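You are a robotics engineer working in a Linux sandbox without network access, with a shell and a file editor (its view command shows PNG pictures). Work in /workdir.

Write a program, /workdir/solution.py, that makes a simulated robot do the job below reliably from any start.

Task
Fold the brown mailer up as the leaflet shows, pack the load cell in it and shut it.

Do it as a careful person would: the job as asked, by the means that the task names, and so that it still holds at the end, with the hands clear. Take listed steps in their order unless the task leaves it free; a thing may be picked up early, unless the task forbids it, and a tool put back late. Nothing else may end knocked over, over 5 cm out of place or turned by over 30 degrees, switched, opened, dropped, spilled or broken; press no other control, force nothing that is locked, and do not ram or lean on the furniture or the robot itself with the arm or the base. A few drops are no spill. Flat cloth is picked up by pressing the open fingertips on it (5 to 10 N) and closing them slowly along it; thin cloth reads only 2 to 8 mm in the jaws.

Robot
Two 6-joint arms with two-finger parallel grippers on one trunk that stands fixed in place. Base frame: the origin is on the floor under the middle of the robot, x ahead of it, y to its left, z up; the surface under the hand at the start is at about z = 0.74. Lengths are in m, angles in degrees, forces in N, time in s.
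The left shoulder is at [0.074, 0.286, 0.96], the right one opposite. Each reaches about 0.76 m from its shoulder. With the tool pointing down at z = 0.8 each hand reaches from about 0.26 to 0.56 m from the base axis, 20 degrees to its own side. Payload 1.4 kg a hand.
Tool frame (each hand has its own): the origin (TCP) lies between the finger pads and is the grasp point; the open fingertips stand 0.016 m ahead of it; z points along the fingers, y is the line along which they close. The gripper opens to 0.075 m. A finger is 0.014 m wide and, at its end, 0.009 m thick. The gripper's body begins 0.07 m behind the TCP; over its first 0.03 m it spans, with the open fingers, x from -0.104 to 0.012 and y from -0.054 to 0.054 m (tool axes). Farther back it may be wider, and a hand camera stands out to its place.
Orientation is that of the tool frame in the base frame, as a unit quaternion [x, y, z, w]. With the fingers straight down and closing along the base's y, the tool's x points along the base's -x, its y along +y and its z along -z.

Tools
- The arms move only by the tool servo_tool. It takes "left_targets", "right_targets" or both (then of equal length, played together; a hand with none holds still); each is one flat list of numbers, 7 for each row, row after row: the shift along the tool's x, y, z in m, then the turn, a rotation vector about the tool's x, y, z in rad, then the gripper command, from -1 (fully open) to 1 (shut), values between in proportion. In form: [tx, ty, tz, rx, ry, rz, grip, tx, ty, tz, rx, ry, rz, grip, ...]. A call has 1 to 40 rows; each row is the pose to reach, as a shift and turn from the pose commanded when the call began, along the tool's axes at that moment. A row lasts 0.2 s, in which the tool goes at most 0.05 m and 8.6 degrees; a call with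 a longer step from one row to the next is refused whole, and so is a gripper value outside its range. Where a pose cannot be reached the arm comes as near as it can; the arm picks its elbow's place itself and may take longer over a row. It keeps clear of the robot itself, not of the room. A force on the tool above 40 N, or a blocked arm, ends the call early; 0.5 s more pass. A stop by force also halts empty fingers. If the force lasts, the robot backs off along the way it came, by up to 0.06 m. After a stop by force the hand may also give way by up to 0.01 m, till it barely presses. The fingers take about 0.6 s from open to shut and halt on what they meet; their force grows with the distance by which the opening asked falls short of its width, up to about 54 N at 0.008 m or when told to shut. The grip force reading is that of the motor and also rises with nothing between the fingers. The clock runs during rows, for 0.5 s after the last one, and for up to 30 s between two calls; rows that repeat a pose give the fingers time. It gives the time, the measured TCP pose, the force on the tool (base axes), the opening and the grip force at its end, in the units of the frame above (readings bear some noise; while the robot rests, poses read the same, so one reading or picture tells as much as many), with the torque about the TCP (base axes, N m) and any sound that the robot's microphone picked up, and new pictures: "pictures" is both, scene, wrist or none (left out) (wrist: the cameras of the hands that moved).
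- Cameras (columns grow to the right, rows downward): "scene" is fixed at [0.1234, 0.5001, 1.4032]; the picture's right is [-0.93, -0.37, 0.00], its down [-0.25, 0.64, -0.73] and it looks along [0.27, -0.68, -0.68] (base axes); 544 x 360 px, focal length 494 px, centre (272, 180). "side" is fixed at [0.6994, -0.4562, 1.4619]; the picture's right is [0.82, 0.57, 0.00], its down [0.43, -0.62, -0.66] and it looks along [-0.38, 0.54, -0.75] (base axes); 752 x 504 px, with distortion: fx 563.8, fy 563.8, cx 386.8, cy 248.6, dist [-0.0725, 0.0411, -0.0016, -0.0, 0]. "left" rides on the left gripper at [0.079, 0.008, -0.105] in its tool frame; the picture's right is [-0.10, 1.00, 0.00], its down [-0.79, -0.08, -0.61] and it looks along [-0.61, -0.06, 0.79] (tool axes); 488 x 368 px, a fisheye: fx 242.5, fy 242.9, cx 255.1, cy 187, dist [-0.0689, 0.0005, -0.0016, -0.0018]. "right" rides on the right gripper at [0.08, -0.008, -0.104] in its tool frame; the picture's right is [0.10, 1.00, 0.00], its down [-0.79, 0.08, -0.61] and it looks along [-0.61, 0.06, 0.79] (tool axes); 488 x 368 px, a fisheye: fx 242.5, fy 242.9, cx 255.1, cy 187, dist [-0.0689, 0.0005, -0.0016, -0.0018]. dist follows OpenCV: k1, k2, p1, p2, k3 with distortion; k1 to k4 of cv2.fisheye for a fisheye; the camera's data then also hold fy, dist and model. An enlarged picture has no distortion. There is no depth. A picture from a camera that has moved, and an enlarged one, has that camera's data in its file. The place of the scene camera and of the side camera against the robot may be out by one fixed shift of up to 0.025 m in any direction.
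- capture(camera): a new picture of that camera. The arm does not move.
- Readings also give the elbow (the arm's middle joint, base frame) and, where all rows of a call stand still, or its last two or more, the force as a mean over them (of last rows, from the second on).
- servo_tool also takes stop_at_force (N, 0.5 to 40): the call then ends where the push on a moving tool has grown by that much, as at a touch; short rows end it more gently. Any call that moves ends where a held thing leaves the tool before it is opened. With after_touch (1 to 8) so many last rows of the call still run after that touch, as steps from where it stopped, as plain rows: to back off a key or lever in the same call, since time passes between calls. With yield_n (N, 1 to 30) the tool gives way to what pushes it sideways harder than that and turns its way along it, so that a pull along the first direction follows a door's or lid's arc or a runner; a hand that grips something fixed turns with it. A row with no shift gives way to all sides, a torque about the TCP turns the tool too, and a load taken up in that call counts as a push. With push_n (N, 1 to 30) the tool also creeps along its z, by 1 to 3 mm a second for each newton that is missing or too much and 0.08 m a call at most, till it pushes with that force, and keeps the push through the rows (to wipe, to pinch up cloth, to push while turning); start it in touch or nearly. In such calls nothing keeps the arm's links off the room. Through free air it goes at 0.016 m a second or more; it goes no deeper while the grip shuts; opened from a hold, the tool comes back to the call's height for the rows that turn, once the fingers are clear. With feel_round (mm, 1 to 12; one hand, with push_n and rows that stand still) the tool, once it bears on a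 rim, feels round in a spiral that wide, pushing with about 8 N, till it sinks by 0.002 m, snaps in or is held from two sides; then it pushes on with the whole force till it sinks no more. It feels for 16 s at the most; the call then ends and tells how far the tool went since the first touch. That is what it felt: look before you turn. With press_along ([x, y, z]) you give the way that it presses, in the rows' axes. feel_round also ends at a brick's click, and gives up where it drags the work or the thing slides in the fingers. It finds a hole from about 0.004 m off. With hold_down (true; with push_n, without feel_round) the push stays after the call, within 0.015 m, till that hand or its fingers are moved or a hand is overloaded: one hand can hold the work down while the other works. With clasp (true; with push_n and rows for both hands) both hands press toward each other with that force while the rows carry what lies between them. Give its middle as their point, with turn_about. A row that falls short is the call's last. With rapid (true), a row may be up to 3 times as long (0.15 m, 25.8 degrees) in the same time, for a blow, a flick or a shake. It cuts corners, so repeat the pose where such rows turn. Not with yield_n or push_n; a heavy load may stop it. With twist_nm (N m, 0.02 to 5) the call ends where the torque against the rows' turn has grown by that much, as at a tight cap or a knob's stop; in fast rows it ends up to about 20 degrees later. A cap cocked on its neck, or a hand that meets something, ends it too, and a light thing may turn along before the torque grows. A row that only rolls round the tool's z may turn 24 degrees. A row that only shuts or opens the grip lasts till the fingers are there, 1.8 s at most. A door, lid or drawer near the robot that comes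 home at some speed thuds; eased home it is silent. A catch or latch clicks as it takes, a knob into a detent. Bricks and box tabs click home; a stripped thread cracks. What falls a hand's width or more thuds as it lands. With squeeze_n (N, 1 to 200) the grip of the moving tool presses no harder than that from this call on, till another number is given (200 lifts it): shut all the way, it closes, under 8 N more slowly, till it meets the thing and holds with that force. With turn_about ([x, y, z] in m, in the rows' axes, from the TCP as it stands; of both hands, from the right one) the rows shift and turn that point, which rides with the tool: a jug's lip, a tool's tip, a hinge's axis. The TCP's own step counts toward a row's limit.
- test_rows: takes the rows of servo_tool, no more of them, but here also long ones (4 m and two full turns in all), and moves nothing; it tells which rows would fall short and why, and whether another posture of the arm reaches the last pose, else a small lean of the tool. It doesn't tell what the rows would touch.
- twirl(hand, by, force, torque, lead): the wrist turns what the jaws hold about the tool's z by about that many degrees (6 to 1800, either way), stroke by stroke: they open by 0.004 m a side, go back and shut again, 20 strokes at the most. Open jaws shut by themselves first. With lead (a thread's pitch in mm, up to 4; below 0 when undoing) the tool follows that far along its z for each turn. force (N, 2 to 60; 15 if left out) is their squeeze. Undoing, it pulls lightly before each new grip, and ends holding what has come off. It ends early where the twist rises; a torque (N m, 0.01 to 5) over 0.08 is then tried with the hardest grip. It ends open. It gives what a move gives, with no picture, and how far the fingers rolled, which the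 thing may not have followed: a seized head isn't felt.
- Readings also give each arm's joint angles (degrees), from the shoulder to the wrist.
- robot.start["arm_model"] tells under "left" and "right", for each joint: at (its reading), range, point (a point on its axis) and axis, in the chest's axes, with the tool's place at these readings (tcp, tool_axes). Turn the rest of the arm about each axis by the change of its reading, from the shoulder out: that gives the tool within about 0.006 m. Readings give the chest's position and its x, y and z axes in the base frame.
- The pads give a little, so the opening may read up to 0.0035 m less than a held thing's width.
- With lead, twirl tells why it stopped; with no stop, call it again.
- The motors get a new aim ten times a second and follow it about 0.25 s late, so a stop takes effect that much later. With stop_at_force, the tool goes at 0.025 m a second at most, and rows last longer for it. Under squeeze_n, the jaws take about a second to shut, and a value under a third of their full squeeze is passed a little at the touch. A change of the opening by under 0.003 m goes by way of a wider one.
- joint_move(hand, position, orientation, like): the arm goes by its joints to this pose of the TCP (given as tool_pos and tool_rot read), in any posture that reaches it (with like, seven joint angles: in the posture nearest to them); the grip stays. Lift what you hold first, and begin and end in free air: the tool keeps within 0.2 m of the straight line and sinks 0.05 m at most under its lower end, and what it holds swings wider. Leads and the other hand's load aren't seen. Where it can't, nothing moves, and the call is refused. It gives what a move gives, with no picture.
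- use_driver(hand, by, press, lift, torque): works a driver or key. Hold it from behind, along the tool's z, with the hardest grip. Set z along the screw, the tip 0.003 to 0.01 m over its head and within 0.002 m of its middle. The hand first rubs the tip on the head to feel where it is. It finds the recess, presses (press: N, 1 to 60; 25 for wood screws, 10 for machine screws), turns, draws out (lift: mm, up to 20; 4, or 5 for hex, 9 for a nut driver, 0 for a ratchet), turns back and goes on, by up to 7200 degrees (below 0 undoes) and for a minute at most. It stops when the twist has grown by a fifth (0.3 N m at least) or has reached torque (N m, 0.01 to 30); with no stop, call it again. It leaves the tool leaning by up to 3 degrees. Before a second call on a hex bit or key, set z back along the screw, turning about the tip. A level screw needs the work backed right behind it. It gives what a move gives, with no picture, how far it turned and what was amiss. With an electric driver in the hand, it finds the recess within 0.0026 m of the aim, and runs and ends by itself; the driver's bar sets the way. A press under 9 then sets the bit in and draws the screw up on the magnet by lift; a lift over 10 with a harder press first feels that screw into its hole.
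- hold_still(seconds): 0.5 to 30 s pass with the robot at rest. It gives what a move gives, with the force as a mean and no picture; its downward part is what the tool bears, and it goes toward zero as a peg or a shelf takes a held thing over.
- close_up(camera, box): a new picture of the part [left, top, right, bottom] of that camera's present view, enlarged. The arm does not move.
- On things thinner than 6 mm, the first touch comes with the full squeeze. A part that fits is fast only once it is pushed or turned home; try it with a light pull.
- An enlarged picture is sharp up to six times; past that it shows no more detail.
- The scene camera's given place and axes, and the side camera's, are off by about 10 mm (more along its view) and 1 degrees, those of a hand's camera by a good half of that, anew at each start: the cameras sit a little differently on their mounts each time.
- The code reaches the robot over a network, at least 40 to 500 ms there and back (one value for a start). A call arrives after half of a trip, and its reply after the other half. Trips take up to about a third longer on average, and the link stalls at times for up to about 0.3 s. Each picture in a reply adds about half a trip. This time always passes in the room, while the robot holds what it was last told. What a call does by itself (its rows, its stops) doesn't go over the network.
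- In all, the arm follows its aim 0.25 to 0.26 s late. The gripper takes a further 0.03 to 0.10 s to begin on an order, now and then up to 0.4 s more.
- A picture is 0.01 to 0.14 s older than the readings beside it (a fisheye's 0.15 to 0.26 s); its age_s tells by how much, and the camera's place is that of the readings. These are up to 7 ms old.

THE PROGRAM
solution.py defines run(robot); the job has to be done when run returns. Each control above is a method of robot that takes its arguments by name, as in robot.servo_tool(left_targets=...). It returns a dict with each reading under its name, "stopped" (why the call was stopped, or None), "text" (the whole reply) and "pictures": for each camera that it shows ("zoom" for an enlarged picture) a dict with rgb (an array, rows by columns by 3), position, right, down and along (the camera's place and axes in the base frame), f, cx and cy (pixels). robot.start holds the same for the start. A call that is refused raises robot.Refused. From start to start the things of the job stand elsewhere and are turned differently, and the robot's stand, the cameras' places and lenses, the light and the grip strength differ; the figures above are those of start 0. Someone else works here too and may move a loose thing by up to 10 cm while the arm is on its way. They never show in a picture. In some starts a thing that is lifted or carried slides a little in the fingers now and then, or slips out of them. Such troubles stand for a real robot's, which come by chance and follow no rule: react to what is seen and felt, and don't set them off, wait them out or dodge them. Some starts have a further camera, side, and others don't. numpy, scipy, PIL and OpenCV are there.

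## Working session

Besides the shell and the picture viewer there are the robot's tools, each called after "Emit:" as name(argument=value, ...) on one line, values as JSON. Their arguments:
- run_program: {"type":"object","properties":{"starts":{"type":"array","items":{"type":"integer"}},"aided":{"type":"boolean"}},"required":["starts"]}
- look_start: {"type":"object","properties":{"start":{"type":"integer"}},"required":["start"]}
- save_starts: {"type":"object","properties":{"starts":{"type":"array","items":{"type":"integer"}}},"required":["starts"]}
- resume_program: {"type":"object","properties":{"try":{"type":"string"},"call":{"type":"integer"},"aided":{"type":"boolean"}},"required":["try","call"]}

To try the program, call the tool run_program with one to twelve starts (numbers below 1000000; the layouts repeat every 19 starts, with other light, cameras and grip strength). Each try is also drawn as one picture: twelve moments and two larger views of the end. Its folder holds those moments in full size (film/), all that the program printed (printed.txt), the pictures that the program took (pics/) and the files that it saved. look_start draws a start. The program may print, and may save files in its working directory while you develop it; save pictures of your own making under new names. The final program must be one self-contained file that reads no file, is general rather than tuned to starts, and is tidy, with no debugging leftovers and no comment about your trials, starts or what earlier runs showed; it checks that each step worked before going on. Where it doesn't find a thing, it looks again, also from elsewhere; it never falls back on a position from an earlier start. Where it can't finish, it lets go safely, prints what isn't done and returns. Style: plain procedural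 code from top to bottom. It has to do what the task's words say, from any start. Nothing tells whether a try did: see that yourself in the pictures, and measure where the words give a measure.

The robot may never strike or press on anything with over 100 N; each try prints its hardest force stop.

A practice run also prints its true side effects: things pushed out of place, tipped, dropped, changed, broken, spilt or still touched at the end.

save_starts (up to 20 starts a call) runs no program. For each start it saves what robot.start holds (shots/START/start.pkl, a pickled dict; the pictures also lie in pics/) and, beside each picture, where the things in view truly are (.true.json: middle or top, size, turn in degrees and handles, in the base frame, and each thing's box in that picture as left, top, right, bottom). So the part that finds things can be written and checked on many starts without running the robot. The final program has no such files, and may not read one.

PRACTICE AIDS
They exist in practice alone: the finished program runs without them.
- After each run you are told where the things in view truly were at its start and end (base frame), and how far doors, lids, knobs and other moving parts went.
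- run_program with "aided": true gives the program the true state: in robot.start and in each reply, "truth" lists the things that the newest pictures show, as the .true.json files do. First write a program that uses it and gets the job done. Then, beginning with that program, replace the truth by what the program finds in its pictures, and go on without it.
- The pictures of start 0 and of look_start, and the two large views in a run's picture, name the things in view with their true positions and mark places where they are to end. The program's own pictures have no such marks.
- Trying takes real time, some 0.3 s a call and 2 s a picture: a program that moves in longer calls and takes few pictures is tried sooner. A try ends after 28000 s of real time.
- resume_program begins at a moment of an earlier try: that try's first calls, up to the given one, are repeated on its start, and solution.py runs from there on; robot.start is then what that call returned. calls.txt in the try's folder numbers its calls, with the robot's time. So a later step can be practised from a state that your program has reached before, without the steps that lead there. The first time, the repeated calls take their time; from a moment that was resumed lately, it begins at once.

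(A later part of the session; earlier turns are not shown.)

```bash
cd /workdir && cp -r src src_091 && ls runs | tail -15 && cat src/p4.py
```

```text
090_start49
090_start51
090_start53
091_start57
091_start58
091_start59
091_start60
091_start61
091_start62
091_start63
091_start64
091_start65
091_start66
091_start67
091_start71
# ---------------------------------------------------------------- making room

def outline_on_table(frame):
    places, _, owners = COARSE_RIM
    points = place_points(placed_panels(frame, S['angles']), places, owners)
    return points[points[:, 2] < TABLE + 70, :2]


def kept_clear(frame):
    """The nearest pose at which the mailer lies on the table, clear of the leaflet, the tape and the cell."""
    area, frame = S['area'], frame.copy()
    for _ in range(40):
        outline = outline_on_table(frame)
        push = np.array([min(area['far'] - 15 - outline[:, 0].max(), 0),
                         max(area['tape'] - 20 - outline[:, 1].min(), 0)], float)
        push += [max(area['near'] + 70 - frame[0, 3], 0), min(area['left'] - 70 - frame[1, 3], 0)]
        push += unit(frame[:2, 3] - S['cell']) * max(55 - norm(outline - S['cell'], axis=1).min(), 0)
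        if norm(push) < 1:
            break
        frame[:2, 3] += unit(push) * min(norm(push), 10)
    return frame


def cell_key(place, turn, gap, load=0):
    return key(place, turn, (0, 0, 2), gap, load * Z, FLOOR_PLAN)


def cell_turns(hand, end, headings):
    """The hand's turns for picking the cell up and for setting it down: alike in lean, so that it stays level."""
    start = np.r_[S['cell'], 23]

    def room(place, turn):
        keys = [cell_key(place + up * Z, turn, 66) for up in (0, 50, 100)]
        return min(15, room_for(hand, keys), *[room_by_card(k) + 12 for k in keys[1:]])

    def option(place, choices, by):
        return max(((room(place, turn), turn) for turn in (lean(a, a, by) for a in choices)), key=lambda pair: pair[0])

    around = towards_shoulder(hand, start) + np.array([0, 25, -25, 50, -50, 80, -80])
    plans = [(option(start, around, by), option(end, headings, by)) for by in (38, 45, 30, 22, 52, 15, 5)]
    (_, pick), (_, drop) = max(plans, key=lambda plan: min(plan[0][0], plan[1][0]))
    return pick, drop


def pick_cell(hand, end, headings):
    """Grip the cell, after a last look from just above it; gives that key and the turn for setting it down."""
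    for _ in range(4):
        pick, drop = cell_turns(hand, end, headings)
        k = cell_key([*S['cell'], 23], pick, 75)
        travel(hand, vary(k, 100 * Z), squeeze_n=200)
        move(hand, vary(k, 62 * Z), hold=2)
        if cell_seen_near(glance(hand), S['cell'], 14, least=0.5):
            k = cell_key([*S['cell'], 23], pick, 75)
            move(hand, vary(k, 35 * Z), k, step=12, hold=1)
            move(hand, vary(k, gap=0), hold=2, squeeze_n=30)
            if 46 < opening(hand) < 66:
                return vary(k, gap=0), drop
            move(hand, k, hold=2, squeeze_n=200)
        move(hand, vary(k, 100 * Z))
        look_for_cell(hand)
    raise Trouble('the load cell was missed')


def carry_cell(hand, route, headings):
    """Take the cell along these places of its foot; at the last one, the hand leans to one of the headings."""
    route = np.array(route) + 23 * Z
    k, drop = pick_cell(hand, route[-1], headings)
    k, down = vary(k, push=CELL_WEIGHT * Z), cell_key(route[-1], drop, 0, CELL_WEIGHT)
    swing = spin_of(drop @ k['turn'].T)
    crossing = [vary(k, u * (route[0] - k['place']) + (1 - u) * 20 * Z, turn=spin(u * swing) @ k['turn'])
                for u in np.linspace(0, 1, 6)]
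    entering = [vary(down, place=place) for place in route[1:-1]] + [vary(down, 12 * Z)]
    for keys in (crossing, entering, [down, eased(down)]):
        move(hand, *keys, step=20 if keys is crossing else 12, hold=1)
        S['cell'] = apply(tool_pose(hand), down['point'])[:2]
        if opening(hand) < 46:
            raise Trouble('the load cell slipped out')
    down = eased(down, gap=min(opening(hand) + 12, 75))
    move(hand, down, hold=1, squeeze_n=200)
    move(hand, backed(down, 24, 25), backed(down, 24, 80), step=15)


def set_cell_aside():
    """Stand the cell in the far corner by the tape, unless it is out of the way already."""
    park('left')
    look_for_cell('right')
    area, (x, y) = S['area'], S['cell']
    corner = np.array([min(area['far'] - 55, 600), area['tape']])
    if x < corner[0] - 25 or y > corner[1] + 25:
        outline = outline_on_table(S['mailer'])
        spots = [corner + shift for shift in ((0, 0), (0, -20), (-20, -20), (0, -40), (-30, -40))]
        spot = max(spots, key=lambda spot: min(norm(outline - spot, axis=1).min(), 45))
        carry_cell('right', [(*spot, 20), (*spot, 0)], towards_shoulder('right', spot) + np.array([0, 25, -25]))
        look_for_cell('right')
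    park('right')


# ---------------------------------------------------------------- the front wall

def heel_key(stance, y, by, gap, push=(0, 0, 0), span=None):
    """The rear finger on the card at y, and the hand rolled back about it."""
    x, camera, aside = stance
    turn = lean(camera, 90, by) @ ry(aside)
    point = (-7 * np.sign(aside), np.sign(turn[1, 1]) * ((span or gap) / 2 + 7.5), END[2])
    return key((x, y, CARD), turn, point, gap, push)


def lever_plan(frame):
    """The room to lever the front wall up, with the best hand and its stance: place, camera's side and lean."""
    def room(hand, stance):
        keys = [heel_key(stance, y, by, 62, -20 * Z) for y, by in ((-30, -3), (-44, 28), (-17, 28))]
        keys = [vary(k, frame=frame) for k in keys + [eased(keys[0], 70 * Z)]]
        return min(room_for(hand, keys), 30) - (abs(stance[0]) + abs(stance[2])) / 15

    stances = product((15, -15, 45, -45), (0, 180), (0, 15, -15, 28, -28))
    return max((room(*plan), plan) for plan in product(HANDS, stances))


def slide_within_reach():
    """Drag the flat blank with the closed fingertips to where its front wall can be worked; gives the hand."""
    start = S['mailer']
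    frames = [kept_clear(pose([x, y, 0]) @ start) for x in range(-120, 121, 40) for y in range(-120, 121, 60)]
    goal = max(frames, key=lambda frame: lever_plan(frame)[0] - norm(frame[:3, 3] - start[:3, 3]) / 25)
    way = (inv(start) @ goal)[:3, 3]

    def stroke(hand, camera, by):
        home = towards_shoulder(hand, start[:3, 3]) - planar(start)[2]
        turn = lean(home + camera, home, by)
        k = key((0, 35, CARD), turn, tip(turn, -Z), push=-5 * Z)
        return eased(k, 70 * Z), k, vary(k, way)

    plan = max(product(HANDS, (0, 60, -60, 100, -100), (10, -10, 25)),
               key=lambda plan: min(room_for(plan[0], stroke(*plan)), 25))
    hand, (above, first, last) = plan[0], stroke(*plan)
    park(OTHER[hand])
    travel(hand, above)
    move(hand, eased(first, 8 * Z))
    move(hand, eased(first), first, step=8, hold=1)
    press_through(hand, [vary(last, way=unit(way))], (1.5, 2.5, 3.5, 4.5, 5.5))
    here = vary(last, place=fingertips(hand, last['point']) * [1, 1, 0] + CARD * Z)
    move(hand, here, eased(here), eased(here, 70 * Z), step=20)
    S['mailer'] = start @ pose(here['place'] - first['place'])
    look(hand, 25)
    return hand


def wedge_edge(hand, stance, gaps):
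    """Squeeze the flat front wall's edge against a finger on its crease, and roll back to lift it."""
    k = vary(heel_key(stance, -48, -3.2 if abs(stance[2]) < 20 else -4.6, 62, span=23), -0.9 * Z)
    travel(hand, vary(k, 60 * Z))
    move(hand, vary(k, 8 * Z), hold=1)
    move(hand, k, vary(k, push=-22 * Z), step=8, hold=1)
    move(hand, vary(k, push=-22 * Z, gap=gaps[0]), hold=1, squeeze_n=20)
    front_tip = [k['point'][0], -np.sign(k['point'][1]) * opening(hand) / 2, END[2]]
    edge = fingertips(hand, front_tip)[1]
    keys = [heel_key(stance, edge + max(gap, 42) + 7.5, by, gap, (0, 1, by / 9 - 22), max(gap, 42))
            for by, gap in zip((0, 4, 9, 15, 22, 28, 34), gaps[1:] + gaps[-1:] * 3)]
    expect(12, front=15)
    suspect({'front': 0})
    keys = keys[:5] + [k for k in keys[5:] if leeway(hand, k) > 9]
    move(hand, *keys, hold=1)
    k = vary(keys[-1], push=-4 * Z, gap=opening(hand) + 12)
    move(hand, k, eased(k, (0, -4, 10)))
    move(hand, *[eased(heel_key(stance, k['place'][1] + y, by, k['gap'], span=42), z * Z)
                 for y, z, by in ((-4, 40, 20), (10, 70, 8))], squeeze_n=200)


def lever_wall(hand, stance):
    """With one finger on the base and the other pressed on the raised edge, roll back as far as the arm can."""
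    def edge(angle):
        return on_panel('front', 0, -92.4, {'front': angle})[0] - CARD * Z

    _, y, height = edge(S['angles']['front'])
    heel, keys = y + 73, []
    for angle in np.arange(S['angles']['front'], 113, 6):
        _, y, z = edge(angle) - heel * Y
        span = np.sqrt(y * y + z * z - height ** 2) - 7.5
        by = azimuth([-y, z]) - azimuth([span + 7.5, height])
        k = heel_key(stance, heel, by, span - 8, (0, 2, -15), span)
        if by > 42 or by > 15 and leeway(hand, k) < 6:
            break
        keys.append(k)
        bent, rolled = angle, by
    k = heel_key(stance, heel, 0, 75, -15 * Z)
    travel(hand, eased(k, 75 * Z))
    move(hand, eased(k, 45 * Z), hold=1)
    move(hand, eased(k, 7 * Z), step=12)
    move(hand, eased(k), k, step=8)
    expect(16, front=0.5 * bent)
    move(hand, vary(keys[0], gap=keys[-1]['gap']), hold=1, squeeze_n=10)
    move(hand, *[vary(k, gap=keys[-1]['gap']) for k in keys[1:]], hold=2)
    move(hand, heel_key(stance, heel, rolled, min(opening(hand) + 8, 75), -12 * Z), hold=1)
    k = heel_key(stance, heel, rolled, 75, -4 * Z)
    move(hand, k, eased(k, 4 * Z), step=10)
    move(hand, *[eased(heel_key(stance, heel, by, 75), shift)
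                 for by, shift in ((rolled / 2, (0, -4, 35)), (0, 80 * Z))], squeeze_n=200)


def lies_at(goal, within):
    error = planar(goal) - planar(S['mailer'])
    return norm(error[:2]) < within and abs(wrap(error[2])) < within / 3


def found_unmoved(hand):
    """Look with this hand, the other one out of the way; whether the mailer lies where it was thought to."""
    before = S['mailer']
    park(OTHER[hand])
    look(hand)
    return lies_at(before, 12)


def raise_front_wall(least=42):
    """Lever the front wall up until it stays steep enough to be pinched from above."""
    wedges = [(50, 47, 44, 41, 39), (46, 46, 42, 39, 39), (44, 44, 44, 40, 40)]
    looker, wanted = None, 12
    for _ in range(16):
        if looker and S['angles']['front'] > least:
            return
        room, (hand, stance) = lever_plan(S['mailer'])
        fresh, looker = looker == hand, hand
        if not fresh and not found_unmoved(hand):
            continue
        if room < wanted:
            looker, wanted = slide_within_reach(), wanted - 6
        elif S['angles']['front'] < 8:
            wedge_edge(hand, stance, wedges[0])
            wedges.append(wedges.pop(0))
            look(hand)
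        elif S['angles']['front'] <= least:
            lever_wall(hand, stance)
            look(hand)
    raise Trouble('the front wall does not come up')


# ---------------------------------------------------------------- holding the mailer by its front wall

def wall_key(grasp, angle, gap=0, force=0, facing=None):
    """Fingers astride the front wall at (x, y) of the blank, tilted along it; facing turns the hand alone."""
    x, y, tilt, side = grasp
    frame = panel_frames({'front': angle if facing is None else facing})['front']
    along, across = frame[:3, :3] @ rz(90 + tilt)[:, 0], side * frame[:3, 2]
    return key(on_panel('front', x, y, {'front': angle}, -CARD / 2)[0],
               np.stack([np.cross(across, along), across, along], 1), END, gap, -force * Z)


def grip_wall(hand, grasp, facing):
    now = S['angles']['front']
    k = wall_key(grasp, now, 30 + 0.5 * max(facing - now - 15, 0), facing=facing)
    travel(hand, backed(k, 50, 50))
    move(hand, backed(k, 30, 10), hold=1)
    move(hand, k, step=8, hold=1)
    pinch_shut(hand, k, 'front wall')


def carry_plan(goal):
    """The hand and grasp that take the mailer farthest towards the goal, and the keys of that way."""
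    start, now = planar(S['mailer']), S['angles']['front']
    change = planar(goal) - start
    short = wrap(change[2])
    grasps = [(x, -66, 0, side) for x in (22, -22) for side in (1, -1)]
    grasps += [(s * x, y, s * tilt, -s) for x, y, tilt in ((28, -72, 25), (31, -80, 45)) for s in (1, -1)]
    best = (-np.inf, None)
    for turn in [short] + [short - 360 * np.sign(short)] * int(abs(short) > 140):
        frames = [kept_clear(on_table(*start + u * np.r_[change[:2], turn])) for u in np.linspace(0, 1, 13)]
        for hand, grasp in product(HANDS, grasps):
            facings = [a for a in now + np.array([10, 20, 30, 40]) if room_for(
                hand, [backed(wall_key(grasp, now, 40, facing=a), *off) for off in ((0, 0), (50, 50))]) > 8]
            keys = []
            for frame in frames if facings else []:
                options = (vary(wall_key(grasp, a, force=1), frame=frame) for a in (88, 78, 98, 68))
                k = next((k for k in options if room_for(hand, [k, backed(k, 60)]) > 8), None)
                if k is None:
                    break
                keys.append(k)
            if keys:
                left = (13 - len(keys)) / 12
                score = -(abs(turn) + norm(change[:2])) * left - 0.1 * (abs(grasp[2]) + facings[0] + abs(turn))
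                if score > best[0]:
                    best = (score, (hand, grasp, facings[0], keys))
    return best[1]


def carry_to(goal):
    """Slide the mailer to this pose by its front wall, taking a new grip where a wrist runs out of turn."""
    looker, goal = None, kept_clear(goal)
    for _ in range(8):
        if lies_at(goal, 22):
            return
        plan = carry_plan(goal)
        if plan is None:
            if S['angles']['back'] > 45 or S['angles']['front'] > 60:
                raise Trouble('no hand reaches the front wall')
            raise_front_wall(S['angles']['front'] + 4)
            looker = None
            continue
        hand, grasp, facing, keys = plan
        fresh, looker = looker == hand, hand
        if not fresh and not found_unmoved(hand):
            continue
        rest = S['angles']['front']
        grip_wall(hand, grasp, facing)
        move(hand, wall_key(grasp, facing, force=2), *keys, step=20, turn=6, hold=1)
        S['mailer'] = keys[-1]['frame']
        options = (wall_key(grasp, a) for a in rest + np.array([5, 15, 25]))
        k = next((k for k in options if room_for(hand, [k, backed(k, 60)]) > 8), eased(keys[-1]))
        move(hand, k, turn=5)
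        k = vary(k, -5 * Y, gap=44)
        move(hand, k, step=2, squeeze_n=200)
        move(hand, backed(k, 60))
        expect(8, front=max(rest, 53))
        look(hand, 14)
    raise Trouble('the mailer does not come to its place')


def carry_to_bench():
    """Bring the mailer within reach of both hands, with room for the right one beside it."""
    area = S['area']
    y = max(area['tape'] + np.interp(area['tape'], [-70, -50], [260, 248]), 40)
< truncated lines 335-632 >
...eat the tab while the other hand holds the back wall upright: its ear cannot enter a locked wall."""
    other, own_frame = OTHER[hand], S['mailer']
    move(hand, side_key(hand, 0, 13, 76, z=16), step=4, hold=1)
    let_go(other)
    expect(4, **side_state(hand, LOCKED))
    look(other, 8)
    grip_lid(other)
    keys = [lid_key(other, {'back': back}, force=force) for back, force in ((80, 1), (93, 4), (86, 0))]
    move(other, *keys[int(S['angles']['back'] > 75):2], step=6, turn=4, hold=2)
    expect(12, back=86)
    S['mailer'] = own_frame
    seat_tab(hand)
    leave_lid(other, keys[2])


def side_is_locked(hand):
    return S['angles']['outer' + TAG[hand]] > 75 and S['angles']['inner' + TAG[hand]] > 85


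def open_side():
    """The first side wall that has sprung open, or whose tab has not clicked and is worth another try."""
    return next((hand for hand in HANDS if not side_is_locked(hand) or S['unheard'].get(hand, 3) < 3), None)


def close_side(hand):
    """Roll a side wall over and seat its tab; if that is not heard to click, every later look checks the wall."""
    S['clicked'] = False
    misses = S['unheard'].pop(hand, 0)
    try:
        tuck_side(hand)
        if S['angles']['back'] > 80:
            seat_tab(hand)
        if not S['clicked']:
            seat_with_lid_drawn(hand)
        leave_side(hand)
    finally:
        expect(4, **side_state(hand, LOCKED if S['clicked'] else SPRUNG))
        if not S['clicked']:
            S['unheard'][hand] = misses + 1
    look(hand, 5)


def close_sides():
    """Lock the left side wall, then the right one, and either again if it is found sprung open."""
    for _ in range(8):
        hand = open_side()
        if hand:
            hold_front(OTHER[hand], -83 if side_is_locked(OTHER[hand]) else -80)
            look(hand, 5)
            if hand == open_side():
                close_side(hand)
        if not open_side():
            for hand in HANDS:
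                let_go(hand)
            park('left')
            look('right')
        if not open_side():
            S['unheard'].clear()
            return
    raise Trouble(f'the {open_side()} inner wall does not lock')


# ---------------------------------------------------------------- packing

def cell_is_packed():
    look('right')
    look_for_cell('right')
    x, y, _ = apply(inv(S['mailer']), [*S['cell'], TABLE])
    return abs(x) < 45 and abs(y) < 22


def pack_cell():
    """Stand the cell in the middle of the tray."""
    if not cell_is_packed():
        route = apply(S['mailer'], [(165, -10, 20), (135, -10, 72), (0, -4, 72), (0, 4, 55), (0, 4, CARD)])
        carry_cell('right', route - TABLE * Z, planar(S['mailer'])[2] + np.array([-90, -75, -60, -45, -30]))
        if not cell_is_packed():
            raise Trouble('the load cell is not in the tray')


# ---------------------------------------------------------------- the lid

FLAP_X = 6                          # where along the tuck flap the left hand works
LID_TILT = 28                       # the lid's lean at which it makes an upright vee with the bent flap
VEE_GAP = 30                        # bends the flap enough to pass the front wall, yet leaves it its spring
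SPRUNG_LIDS = ({'lid': 52, 'flap': 55}, {'lid': 55, 'flap': 0})


def lid_swing():
    """How far the lid has come from lying flat behind the tray; 180 is shut."""
    return S['angles']['back'] + S['angles']['lid']


def wing_spot(angles):
    """Where along the lid a hand works on a wing: farther out, as the lid comes down over the side wall."""
    return np.interp(angles['back'] + angles['lid'], [105, 140], [135, 151])


def curl_key(name, angles, along, turn, radius, angle, gap, off=0):
    """The leading finger behind a wing or the flap that is bent this far, and the way to push it on."""
    point, out, fold = crease(name, angles, along)
    way = cos(angle) * fold - sin(angle) * out
    place = point + radius * (cos(angle) * out + sin(angle) * fold) - (CARD / 2 + off) * way
    return vary(key(place, turn, tip(turn, way, gap, fold), gap), way=way)


def clamp_key(hand, angles, gap=0, depth=12, off=-CARD):
    """Fingers astride the lid and its doubled wing, the rear one that far behind the lid."""
    turn = wing_turn(hand, angles)
    point, out, fold = crease('wing' + TAG[hand], angles, wing_spot(angles))
    return key(point - depth * out - (CARD / 2 + off) * fold, turn,
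               (0, -np.sign(turn[:, 1] @ fold) * gap / 2, END[2]), gap)


def fold_wing(hand, squeeze, steady):
    """Curl a wing right over, and squeeze it flat on the lid."""
    s, name, angles = SIDE[hand], 'wing' + TAG[hand], dict(S['angles'])
    turn, along, rest = wing_turn(hand, angles), wing_spot(angles), np.clip(angles[name], 0, 90)

    def at(angle, off=0):
        gap = np.interp(angle, [15, 70, 130], [0, 44, 38])
        return curl_key(name, angles, along, turn, np.interp(along, [135, 151], [31, 25]), angle, gap, off)

    travel(hand, vary(at(rest, 14), (s * 55, 0, 50)))
    move(hand, vary(at(rest, 14), (s * 30, 0, 5)), at(rest, 14), step=15, hold=1)
    expect(30, **{name: 90})
    keys = [at(angle) for angle in range(10, 131, 20) if angle > rest]
    if press_through(hand, keys, (2, 3.2, 4.2, 5.2, 6.2), steady) > 15:
        expect(40, **{name: 40})
        raise Trouble(f'the {hand} wing did not bend')
    move_both({hand: vary(clamp_key(hand, angles, 20, 30, 0), push=-2 * s * X), OTHER[hand]: steady}, step=8, hold=1)
    settle(hand, clamp_key(hand, angles, 13), X, step=6)
    move(hand, clamp_key(hand, angles), hold=2, squeeze_n=squeeze)
    if not 1.5 < opening(hand) < 9:
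        expect(40, **{name: 50})
        raise Trouble(f'the {hand} wing did not fold')
    expect(3, **{name: 170})


def leave_wing(hand):
    """Open the fingers where they are, let the doubled wing spring out of them, and draw them away."""
    clamp = clamp_key(hand, S['angles'])
    error = fingertips(hand, clamp['point']) - clamp['place']
    clamp, clear = vary(clamp, error), vary(clamp_key(hand, S['angles'], 52, off=4), error)
    move(hand, clamp, step=10, hold=1)
    move(hand, vary(clamp, gap=12), hold=1, squeeze_n=200)
    move(hand, clear, step=4, hold=1)
    expect(20, **{'wing' + TAG[hand]: 97})
    move(hand, vary(clear, SIDE[hand] * 70 * X), step=12)
    move(hand, vary(clear, (SIDE[hand] * 90, 0, 70)))


def turn_lid(back, lid):
    """Bring the lid to these angles with the right hand, which clamps it; gives the key that holds it there."""
    stages = np.linspace((S['angles']['back'], S['angles']['lid']), (back, lid), 5)
    keys = [vary(clamp_key('right', {'back': back, 'lid': lid}), push=-2 * Z) for back, lid in stages]
    clamp = vary(keys[-1], push=Y / 2 - 7 * Z)
    expect(8, back=back, lid=lid)
    move('right', *keys[1:], clamp, step=8, turn=4, hold=1)
    return clamp


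def fold_right_wing():
    """Fold this wing and keep hold of it, while the left hand steadies the lid, or else the left wall."""
    if S['angles']['wingR'] > 130:
        expect(20, wingR=100)
    park('right')
    look('left')
    by_lid = S['angles']['wingL'] < 70
    if by_lid:
        steady = lid_key('left', S['angles'], force=5)
        grip_lid('left')
    else:
        steady = key((-73.5, -20, 50.5), side_turn('left', 35, 15), push=-10 * Z)
        travel('left', backed(steady, 50, 30))
        move('left', backed(steady, 15), eased(steady), step=12)
    move('left', steady, step=10)
    look('right', 5)
    fold_wing('right', 50, steady)
    clamp = turn_lid(min(S['angles']['back'], 88), min(S['angles']['lid'], 5))
    if by_lid:
        leave_lid('left', steady)
    else:
        move('left', eased(steady), backed(steady, 50, 30), step=15)
    return clamp


def fold_left_wing(steady):
    look('left', 5)
    if S['angles']['wingL'] < 75:
        fold_wing('left', 15, steady)
        leave_wing('left')
        look('left', 5)
    if S['angles']['wingL'] < 75:
        raise Trouble('the left wing does not stay in')


def flap_turn(forwards):
    return rx(forwards) @ lean(180, 180, 30)


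def rear_tip(turn, gap):
    """The lowest corner on the inside of the finger that is farther from the robot."""
    return tip(turn, -Z) * X + [0, np.sign(turn[1, 1]) * gap / 2, END[2]]


def lid_top_key(lid, forwards, gap, force, back=90):
    """The rear finger on the lid and the front one beyond the flap's crease, the hand bearing down."""
    turn = flap_turn(forwards)
    place, _ = on_panel('lid', FLAP_X, 152, {'back': back, 'lid': lid})
    return key(place, turn, rear_tip(turn, gap), gap, -force * Z)


def height_over(k):
    return fingertips('left', k['point'])[2] - k['place'][2]


def fold_flap():
    """Curl the flap over while the right hand holds the lid, and pinch the two so that it cannot spring back."""
    clamp = turn_lid(90, LID_TILT)
    look('left', 5)
    angles = dict(S['angles'])

    def at(angle, off=0):
        turn, gap = flap_turn(np.interp(angle, [0, 90], [20, 0])), np.interp(angle, [0, 55], [0, 48])
        return curl_key('flap', angles, FLAP_X, turn, 34, angle, gap, off)

    rest = max(angles['flap'], -15)
    pinch = lid_top_key(angles['lid'], 0, VEE_GAP, 3.5, angles['back'])
    travel('left', vary(at(rest, 14), (0, 5, 65)))
    expect(30, flap=55)
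    for last in (101, 107, 113):
        move('left', at(rest, 14), step=15, hold=1)
        keys = [at(angle) for angle in (8, 22, 38, 55, 72, 88, last) if angle > min(rest, 95)]
        forces = (2, 4) * int(rest < 30) + (5.5, 6.5, 7.5, 8.5)
        if press_through('left', keys, forces, clamp) > 10:
            raise Trouble('the tuck flap did not bend')
        play({'left': [(S['aim']['left'], VEE_GAP)] * 3}, squeeze_n=30)
        move_both({'left': pinch, 'right': clamp}, step=8, hold=1)
        if height_over(pinch) < 3.5:
            break
        rest = 54
    else:
        raise Trouble('the tuck flap slips out of the fingers')
    if height_over(pinch) > 0.3:
        move('left', vary(pinch, gap=VEE_GAP - 3.3), hold=1)


def tuck_flap_in():
    """Swing the lid down, the hand turning with it, till the flap is behind the front wall; then let the flap go."""
    expect(8, front=82, back=90)
    for gap in S['gap']['left'] - np.array([0, 4.5]):
        keys = [lid_top_key(lid, lid - LID_TILT, gap, 3.5) for lid in (38, 48, 58, 69)]
        move('left', *keys, step=6, turn=3, hold=1)
        if height_over(keys[-1]) < 7:
            break
        move('left', *keys[2::-1], step=6, turn=3, hold=1)
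    else:
        move('left', vary(keys[0], gap=60), eased(keys[0], 30 * Z, gap=60), step=8, squeeze_n=200)
        expect(20, lid=35, flap=60)
        raise Trouble('the tuck flap catches on the front wall')
    expect(14, lid=92, flap=86)
    suspect(*SPRUNG_LIDS)
    for force in (4.5, 6, 8):
        if height_over(keys[-1]) > 3:
            move('left', vary(keys[-1], push=-force * Z), hold=1)
    move('left', lid_top_key(71, 26, 36, 4), lid_top_key(72, 14, 46, 4), lid_top_key(74, 0, 60, 4),
         step=8, turn=4, hold=1, squeeze_n=200)


def astride_key(spot, slack, push=(0, 0, 0)):
    """The rear finger on the shut lid at (x, y, lean), the other one so far before the upright front wall."""
    x, y, forwards = spot
    turn, gap = flap_turn(forwards), (y + 45.4) / cos(forwards) + slack
    return key((x, y, 48.5), turn, rear_tip(turn, gap), gap, push)


def draw_front_in(spot):
    """With one finger holding the lid down, draw the front wall upright with the other; then let go."""
    move('left', astride_key(spot, 23, -8 * Z), step=8, turn=4, hold=1)
    for slack in (8, 2, -2, -6):
        move('left', astride_key(spot, slack, (0, 2, -8)), hold=1, squeeze_n=14)
    wait(5)
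    move('left', astride_key(spot, 18, -6 * Z), hold=1, squeeze_n=200)
    k = astride_key(spot, 18)
    move('left', k, vary(k, 20 * Z), vary(k, (-30, 0, 75)), step=10)
    expect(8, front=86)
    look('left')


def shut_lid():
    """Fold the wings and the flap, swing the lid down so that they enter the tray, and press it home."""
    if lid_swing() > 120:
        look('left')
    if lid_swing() < 155:
        fold_left_wing(fold_right_wing())
        fold_flap()
        leave_wing('right')
        park('right')
        tuck_flap_in()
    else:
        travel('left', vary(lid_top_key(74, 0, 60, 0), 50 * Z))
        expect(14, lid=92)
        suspect(*SPRUNG_LIDS)
    move('left', *[lid_top_key(lid, 0, 60, force) for lid, force in ((82, 4), (90, 5), (90, 10))], step=6, hold=3)
    draw_front_in((FLAP_X, -15, 26))
    if lid_swing() < 172:
        raise Trouble('the lid does not stay shut')


def square_front():
    """Where the front wall still leans out, draw it in again beside its notch; the lid has to stay shut."""
    look('left')
    for _ in range(2):
        if S['angles']['front'] < 84 and lid_swing() > 172:
            k = astride_key((-28, 2, 12), 23)
            travel('left', vary(k, 70 * Z))
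            move('left', vary(k, 25 * Z), hold=1)
            move('left', k, step=8)
            suspect(*SPRUNG_LIDS)
            draw_front_in((-28, 2, 12))
    if lid_swing() < 172:
        shut_lid()


# ---------------------------------------------------------------- the job

STEPS = (
    ('find the blank', survey),
    ('calibrate the arms', calibrate),
    ('set the load cell aside', set_cell_aside),
    ('raise the front wall', raise_front_wall),
    ('raise the back wall', raise_back_wall),
    ('turn the mailer to face the robot', carry_to_bench),
    ('fold the left ears in', lambda: fold_ears('left')),
    ('fold the right ears in', lambda: fold_ears('right')),
    ('raise the right side wall', raise_right_side),
    ('roll the side walls over', close_sides),
    ('pack the load cell', pack_cell),
    ('shut the lid', shut_lid),
    ('square the front wall', square_front))


def begin(robot):
    pictures = robot.start['pictures']
    S.clear()
    S.update(robot=robot, reply=robot.start, clicked=False, unheard={}, holds={}, adrift=set())
    S.update(mailer=None, angles=dict.fromkeys(PANELS, 0), unsure={}, maybe=())
    S['aim'] = {hand: reading(hand) for hand in HANDS}
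    S['gap'] = {hand: opening(hand) for hand in HANDS}
    S['offsets'] = {hand: np.zeros(6) for hand in HANDS}
    S['gains'] = {hand: white_balance(pictures[hand]) for hand in HANDS}
    S['mounts'] = S['stated mounts'] = {hand: inv(reading(hand)) @ stated_camera(pictures[hand]) for hand in HANDS}


def attempt(name, step):
    for _ in range(6):
        try:
            step()
            return True
        except Trouble as trouble:
            print(f'Trying to {name}: {trouble}.')
            stand_back()
    return False


def run(robot):
    begin(robot)
    for index, (name, step) in enumerate(STEPS):
        if not attempt(name, step):
            print('Not done: ' + '; '.join(name for name, _ in STEPS[index:]) + '.')
            return
    stand_back()
    print('The mailer is folded, packed and shut.')
```

View /workdir/runs/091_start61/film.png

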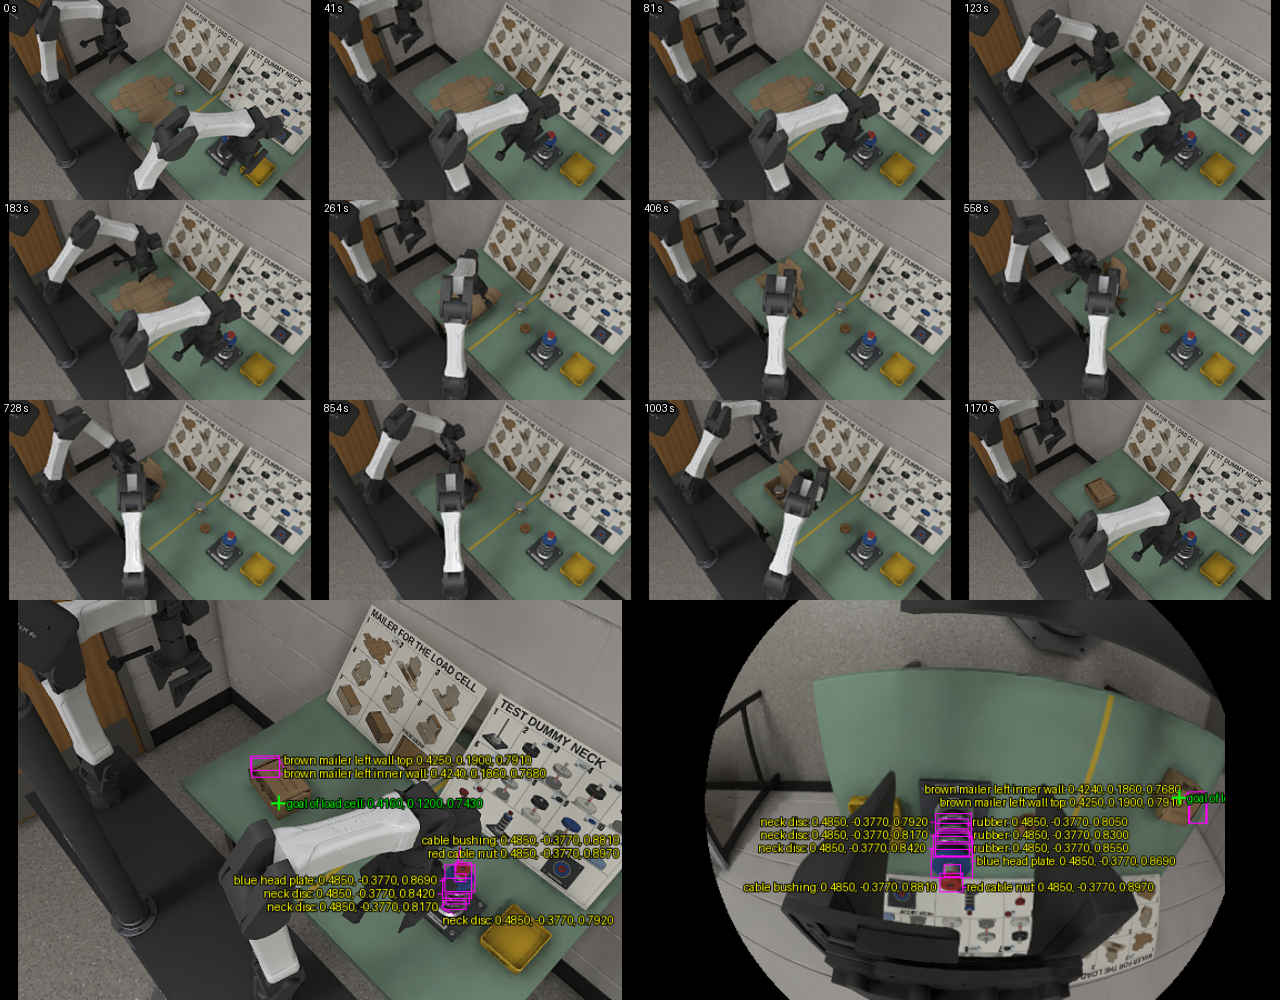

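```bash
cd /workdir && sed -n 333,634p src/p4.py
```

```text
            expect(12, front=62)
        move(hand, k, turn=4, hold=1)
        k = vary(k, gap=22)
        move(hand, k, squeeze_n=200)
        move(hand, backed(k, 25), backed(k, 50, 40), backed(k, 70, 90))


def hold_front(hand, y=-80):
    """Have this hand, leaning to its own side, hold the front wall upright; the other one lets go of it."""
    if hand not in S['holds']:
        if not S['holds']:
            park(OTHER[hand])
        look(hand)
        grasp = side_grasp(hand, y)
        grip_wall(hand, grasp, min(max(S['angles']['front'] + 6, 65), 90))
        S['holds'][hand] = None
        let_go(OTHER[hand])
        if side_is_locked(hand) and S['angles']['front'] < 80:
            move(hand, wall_key(grasp, 75, force=7), wall_key(grasp, 102, force=8), step=8, turn=4, hold=3)
        if not lies_at(S['bench'], 30):
            k = wall_key(grasp, 90, force=1)
            move(hand, k, vary(k, frame=S['bench']), step=8, turn=4, hold=2)
            short = apply(inv(S['bench']) @ tool_pose(hand), END) - k['place']
            S['mailer'] = S['bench'] @ pose(short * [1, 1, 0])
        S['holds'][hand] = wall_key(grasp, 90, force=3)
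        move(hand, S['holds'][hand], step=8, turn=4, hold=2)
        expect(4, front=90)


# ---------------------------------------------------------------- the back wall

def behind_lid(radius, angle):
    return key((0, 44 + radius * cos(angle), radius * sin(angle)), lean(180, 90, 62), (0, -7.5, END[2]))


def get_under_lid():
    """Tip the blank up by its front wall, and put the left fingers under the lid's end."""
    under, grasp, rest = lean(180, 90, 50), (-22, -66, 0, 1), S['angles']['front']
    travel('left', key((0, 262, 90), under))
    move('left', key((0, 262, 12), under))
    grip_wall('right', grasp, rest + 8)
    move('right', wall_key(grasp, rest), vary(wall_key(grasp, 30), 18 * Z),
         vary(wall_key(grasp, min(rest - 22, 30)), 36 * Z), turn=4, hold=2)
    move('left', key((0, 192, 14), under), step=20, hold=1)
    k = wall_key(grasp, rest - 8)
    move('right', vary(k, 10 * Z), k, step=8, turn=4, hold=1)
    k = vary(k, gap=30)
    move('right', k, hold=1, squeeze_n=200)
    move('right', backed(k, 40), backed(k, 55, 25), hold=1)


def crease_back_wall():
    """While the right hand pins the base, swing the lid over and press the wall well beyond upright."""
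    turn, start = lean(180, -90, 40), S['angles']['back']
    press = key((0, -22, CARD), turn, tip(turn, -Z), 0, -20 * Z)
    if start < 15:
        get_under_lid()
    else:
        travel('left', behind_lid(215, start - 8))
        move('left', behind_lid(190, start - 12), behind_lid(149, start - 12))
    travel('right', eased(press, (0, -10, 90)))
    move('right', eased(press, 25 * Z), hold=1)
    move('right', eased(press), press, step=8, hold=1)
    swing = [behind_lid(150.5 - angle / 8, angle) for angle in (12, 25, 40, 55, 70, 85, 100, 112) if angle > start - 12]
    down = [behind_lid(*spot) for spot in ((139, 100), (140, 85), (138, 70), (120, 66), (90, 63), (60, 58), (42, 54))]
    over = [touch('back', 0, 86, {'back': angle}, lean(180, 90, by), force=force) for angle, by, force in
            ((70, 60, 2), (85, 55, 3), (100, 50, 3.5), (110, 45, 4), (120, 40, 4), (128, 35, 4))]
    flat = [vary(touch('back', 0, 86, {'back': angle}, lean(180, 90, by)), push=np.array([0, -1, -7]))
            for angle, by in ((128, 35), (141, 30))]
    move('left', *swing, step=15, hold=1)
    move('left', *down, *over, flat[0], step=15, hold=1)
    move('right', eased(press), backed(press, 110), vary(backed(press, 110), -80 * Y), step=20)
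    move('left', flat[1], step=6, hold=1)
    wait(5)
    move('left', *[eased(k) for k in (over + flat)[::-1]], backed(over[0], 110), step=15)
    park('left')
    expect(10, front=S['angles']['front'], lid=2)
    expect(28, back=80)


def raise_back_wall():
    for _ in range(4):
        if S['angles']['back'] < 45:
            if S['angles']['front'] < 40:
                raise_front_wall()
            carry_to(on_table(415, np.clip(S['area']['tape'] + 140, 0, 60), 5))
            park('left')
            look('right')
        crease_back_wall()
        look('right')
        if S['angles']['back'] > 76:
            return
    raise Trouble('the back wall does not stay up')


# ---------------------------------------------------------------- ears and side walls

def side_lean(hand, camera, towards, by):
    """As lean, with the azimuths meant for the right hand and mirrored for the left."""
    return lean(camera, towards, by) if SIDE[hand] > 0 else lean(180 - camera, 180 - towards, by)


def fold_ear(hand, wall):
    s, name = SIDE[hand], wall + 'ear' + TAG[hand]

    def at(angle, slant, off=0, force=0):
        if wall == 'front':
            y, turn = -63, side_lean(hand, -20, -20, 46)
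        else:
            y, turn = 68, side_lean(hand, np.interp(angle, [0, 50], [-75 + slant / 2, -100]),
                                    np.interp(angle, [10, 60], [slant, -60]), 52)
        return touch(name, s * 99, y, {**S['angles'], name: angle}, turn, off, force)

    off = 12 if wall == 'front' else 18
    slant = max((0, -12, -24, -34), key=lambda slant: min(leeway(hand, at(0, slant, off)), 12))
    start, keys = at(0, slant, off), [at(angle, slant, force=1.5) for angle in np.linspace(10, 155, 9)]
    travel(hand, vary(start, (s * 50, 0, 80)))
    move(hand, vary(start, (s * 30, 0, 8)), start)
    move(hand, *keys, step=12, hold=6)
    move(hand, *[eased(k) for k in keys[:2:-2]], eased(keys[3], (s * 40, 0, 40)), eased(keys[3], (s * 50, 0, 80)))
    expect(34, **{name: 82})


def fold_ears(hand):
    hold_front(OTHER[hand])
    look(hand)
    for _ in range(3):
        walls = [wall for wall in ('back', 'front') if S['angles'][wall + 'ear' + TAG[hand]] < 60]
        if not walls:
            return
        for wall in walls:
            fold_ear(hand, wall)
        look(hand, 5)
    raise Trouble(f'the {hand} ears do not stay in')


def side_turn(hand, outwards, forwards):
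    """Fingers closing across the side wall, the hand leant outwards and to the front."""
    return rx(forwards) @ ry(SIDE[hand] * outwards) @ lean(-90, 0, 0)


def roll_keys(hand):
    """The inner finger takes the side flap up and over; the outer one comes to lie behind the outer wall."""
    s, keys = SIDE[hand], []
    for *bends, outwards, gap, force in (
            (15, 3, 2, 55, 0, 1), (35, 5, 3, 55, 0, 1), (55, 6, 4, 50, 0, 1), (75, 8, 5, 45, 0, 1),
            (90, 12, 8, 40, 20, 2), (90, 35, 10, 40, 48, 3), (90, 60, 10, 40, 58, 3),
            (90, 85, 10, 40, None, 3), (90, 100, 12, 38, None, 4)):
        angles, turn = side_state(hand, bends), side_turn(hand, outwards, min(10 + bends[0] / 4, 30))
        place, way = on_panel('inner' + TAG[hand], s * 162, -6, angles)
        if gap is None:
            gap = (74.6 - s * place[0]) / cos(outwards) - abs(tip(turn, way, 0, -s * X)[1])
        keys.append(key(place, turn, tip(turn, way, gap, -s * X), gap, force * way))
    return keys


def lift_side(hand):
    """Bring the side flap upright; to get under a flat one, the holding hand tips the mailer."""
    s, other, keys = SIDE[hand], OTHER[hand], roll_keys(hand)
    held, turn, outer = S['holds'][other], keys[0]['turn'], S['angles']['outer' + TAG[hand]]
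    if outer < 20:
        k = key((s * 207, -8, 7), turn, tip(turn, -Z))
        travel(hand, vary(k, (s * 10, 0, 90)))
        move(hand, k)
        move(other, eased(held), tilted(eased(held), -s * 73.2 * X, ry(-s * 12), 4 * Z), hold=2)
        move(hand, vary(k, (-s * 44, 0, 2)), hold=1)
        move_both({other: held, hand: keys[0]}, step=10, turn=4)
    else:
        k = touch('inner' + TAG[hand], s * 162, -6, S['angles'], keys[1]['turn'], 14)
        travel(hand, vary(k, (s * 40, 0, 90)))
        move(hand, vary(k, (s * 40, 0, 10)), k)
    move(hand, *keys[1 + (outer > 30) + (outer > 55):4], step=15, hold=1)
    return keys


def raise_right_side():
    hold_front('left')
    look('right')
    keys = lift_side('right')
    move('right', keys[4], hold=2)
    move('right', eased(keys[3]), eased(keys[2]), backed(keys[2], 40), backed(keys[2], 40, 70))
    expect(18, outerR=42)
    look('right', 5)
    if S['angles']['outerR'] < 22:
        raise Trouble('the right side wall does not come up')


def side_key(hand, outwards, gap, x, force=0, y=1, z=14, forwards=38):
    """Fingers astride the side wall, the outer one at x."""
    s, turn = SIDE[hand], side_turn(hand, outwards, forwards)
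    return key((s * x, y, z), turn, (0, s * np.sign(turn[0, 1]) * gap / 2, END[2]), gap, -force * Z)


def gather_side(hand):
    """Take a side wall that has been rolled over before between the fingers, and stand it up."""
    s = SIDE[hand]
    keys = [vary(side_key(hand, outwards, gap, x, 0, 1, z, forwards), way=-s * X) for x, z, outwards, gap, forwards in
            ((128, 24, 45, 44, 30), (103, 32, 45, 40, 30), (89, 42, 24, 36, 34), (75, 42, 4, 34, 38))]
    if S['angles']['outer' + TAG[hand]] > 75:
        travel(hand, vary(keys[-1], (s * 30, -5, 90)))
        move(hand, vary(keys[-1], (s * 8, 0, 25)), vary(keys[-1], s * 8 * X), keys[-1], step=10, hold=1)
    else:
        travel(hand, vary(keys[0], (s * 45, 0, 90)))
        move(hand, vary(keys[0], (s * 25, 0, 15)), keys[0], hold=1)
        press_through(hand, keys[1:], (1.5, 3, 4, 5), S['holds'][OTHER[hand]])


def tuck_side(hand):
    """Roll the inner wall over the ears and down into the tray, between the fingers."""
    if max(S['angles'][name + TAG[hand]] for name in ('top', 'inner')) > 30:
        gather_side(hand)
        keys = [vary(side_key(hand, 0, gap, 75, z=z), push=np.array([-SIDE[hand] * inwards, 0, -3]))
                for gap, z, inwards in ((32, 30, 2), (26, 20, 1))]
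    else:
        move(hand, *lift_side(hand)[4:], step=8, hold=1)
        keys = [side_key(hand, 28, 46, 76, 2, -3, 13, 32), side_key(hand, 15, 42, 76, 2, -1, 13, 35),
                side_key(hand, 5, 38, 76, 1)]
    move(hand, *keys, step=6, turn=4, hold=2)
    move_both({hand: side_key(hand, 0, 13, 76, z=16), OTHER[hand]: S['holds'][OTHER[hand]]}, step=4, hold=1)
    if opening(hand) > 20:
        raise Trouble(f'the {hand} inner wall did not come down')


def seat_tab(hand):
    """Squeeze the inner wall against the outer one, and rock them inwards till the tab clicks into the base."""
    forwards = max((38, 43, 48), key=lambda by: min(leeway(hand, side_key(hand, -12, 0, 69.7, 5, forwards=by)), 6))
    move(hand, side_key(hand, 0, 0, 69.7, 0, forwards / 2 - 18, 16, forwards), turn=4, hold=1, squeeze_n=10)
    if not 6 < opening(hand) < 16:
        raise Trouble(f'the {hand} inner wall did not come down')
    _, y, z = fingertips(hand)
    for force, leans in ((5, (0, 7, 10, 13, 16, 19, 22)), (8, (0, 8, 13, 18, 23))):
        for k in [side_key(hand, -by, 0, 69.7, force, y, z, forwards) for by in leans]:
            if not S['clicked'] and leeway(hand, k) > -12 and between_arms(hand, key_pose(k), 10) > 5:
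                move(hand, k, step=10, turn=2, hold=2, squeeze_n=12)
    move(hand, side_key(hand, 0, 0, 69.7, 3, y, z, forwards), turn=3, hold=2)


def leave_side(hand):
    k = side_key(hand, 0, 26, 82.7) if S['clicked'] else side_key(hand, 20, 60, 95)
    move(hand, k, step=8, hold=1, squeeze_n=200)
    move(hand, vary(k, (0, -10, 50)), step=15)
    move(hand, vary(k, (SIDE[hand] * 40, -5, 110)))


def crease(name, angles, along):
    """A point on a lid panel's crease, the way the unbent panel points from it, and the way it folds."""
    frame = panel_frames({**angles, name: 0})[name]
    _, point, axis, _ = PANELS[name]
    return apply(frame, point + along * abs(axis)), frame[:3, :3] @ np.cross(Z, axis), frame[:3, 2]


def wing_turn(hand, angles):
    """Fingers pointing in at a wing and closing across the lid, the hand raised a little along the lid."""
    tilt = 38 if hand == 'left' else 16
    _, out, fold = crease('wing' + TAG[hand], angles, 0)
    up = np.cross(out, fold)
    up *= np.sign(up[2])
    along, down = -out * cos(tilt) - up * sin(tilt), out * sin(tilt) - up * cos(tilt)
    return np.stack([down, np.cross(along, down), along], 1)


def lid_key(hand, angles, gap=0, force=0):
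    """Fingers astride the lid, from its side and across the flat wing."""
    point, out, _ = crease('wing' + TAG[hand], angles, 132)
    return key(point - 18 * out, wing_turn(hand, angles), END, gap, -force * Z)


def grip_lid(hand):
    k = lid_key(hand, S['angles'], 44)
    travel(hand, vary(k, (SIDE[hand] * 80, 0, 55)))
    move(hand, vary(k, (SIDE[hand] * 65, 0, 24)), hold=1)
    move(hand, k, step=10, hold=1)
    pinch_shut(hand, k, 'lid')


def leave_lid(hand, k):
    k = eased(k, gap=44)
    move(hand, vary(k, gap=0), turn=4, hold=1)
    move(hand, k, squeeze_n=200)
    move(hand, vary(k, (SIDE[hand] * 70, 0, 26)), vary(k, (SIDE[hand] * 80, 0, 55)), step=15)


def seat_with_lid_drawn(hand):
    """Seat the tab while the other hand holds the back wall upright: its ear cannot enter a locked wall."""
    other, own_frame = OTHER[hand], S['mailer']
    move(hand, side_key(hand, 0, 13, 76, z=16), step=4, hold=1)
    let_go(other)
    expect(4, **side_state(hand, LOCKED))
    look(other, 8)
    grip_lid(other)
    keys = [lid_key(other, {'back': back}, force=force) for back, force in ((80, 1), (93, 4), (86, 0))]
    move(other, *keys[int(S['angles']['back'] > 75):2], step=6, turn=4, hold=2)
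    expect(12, back=86)
    S['mailer'] = own_frame
    seat_tab(hand)
    leave_lid(other, keys[2])


def side_is_locked(hand):
    return S['angles']['outer' + TAG[hand]] > 75 and S['angles']['inner' + TAG[hand]] > 85
```

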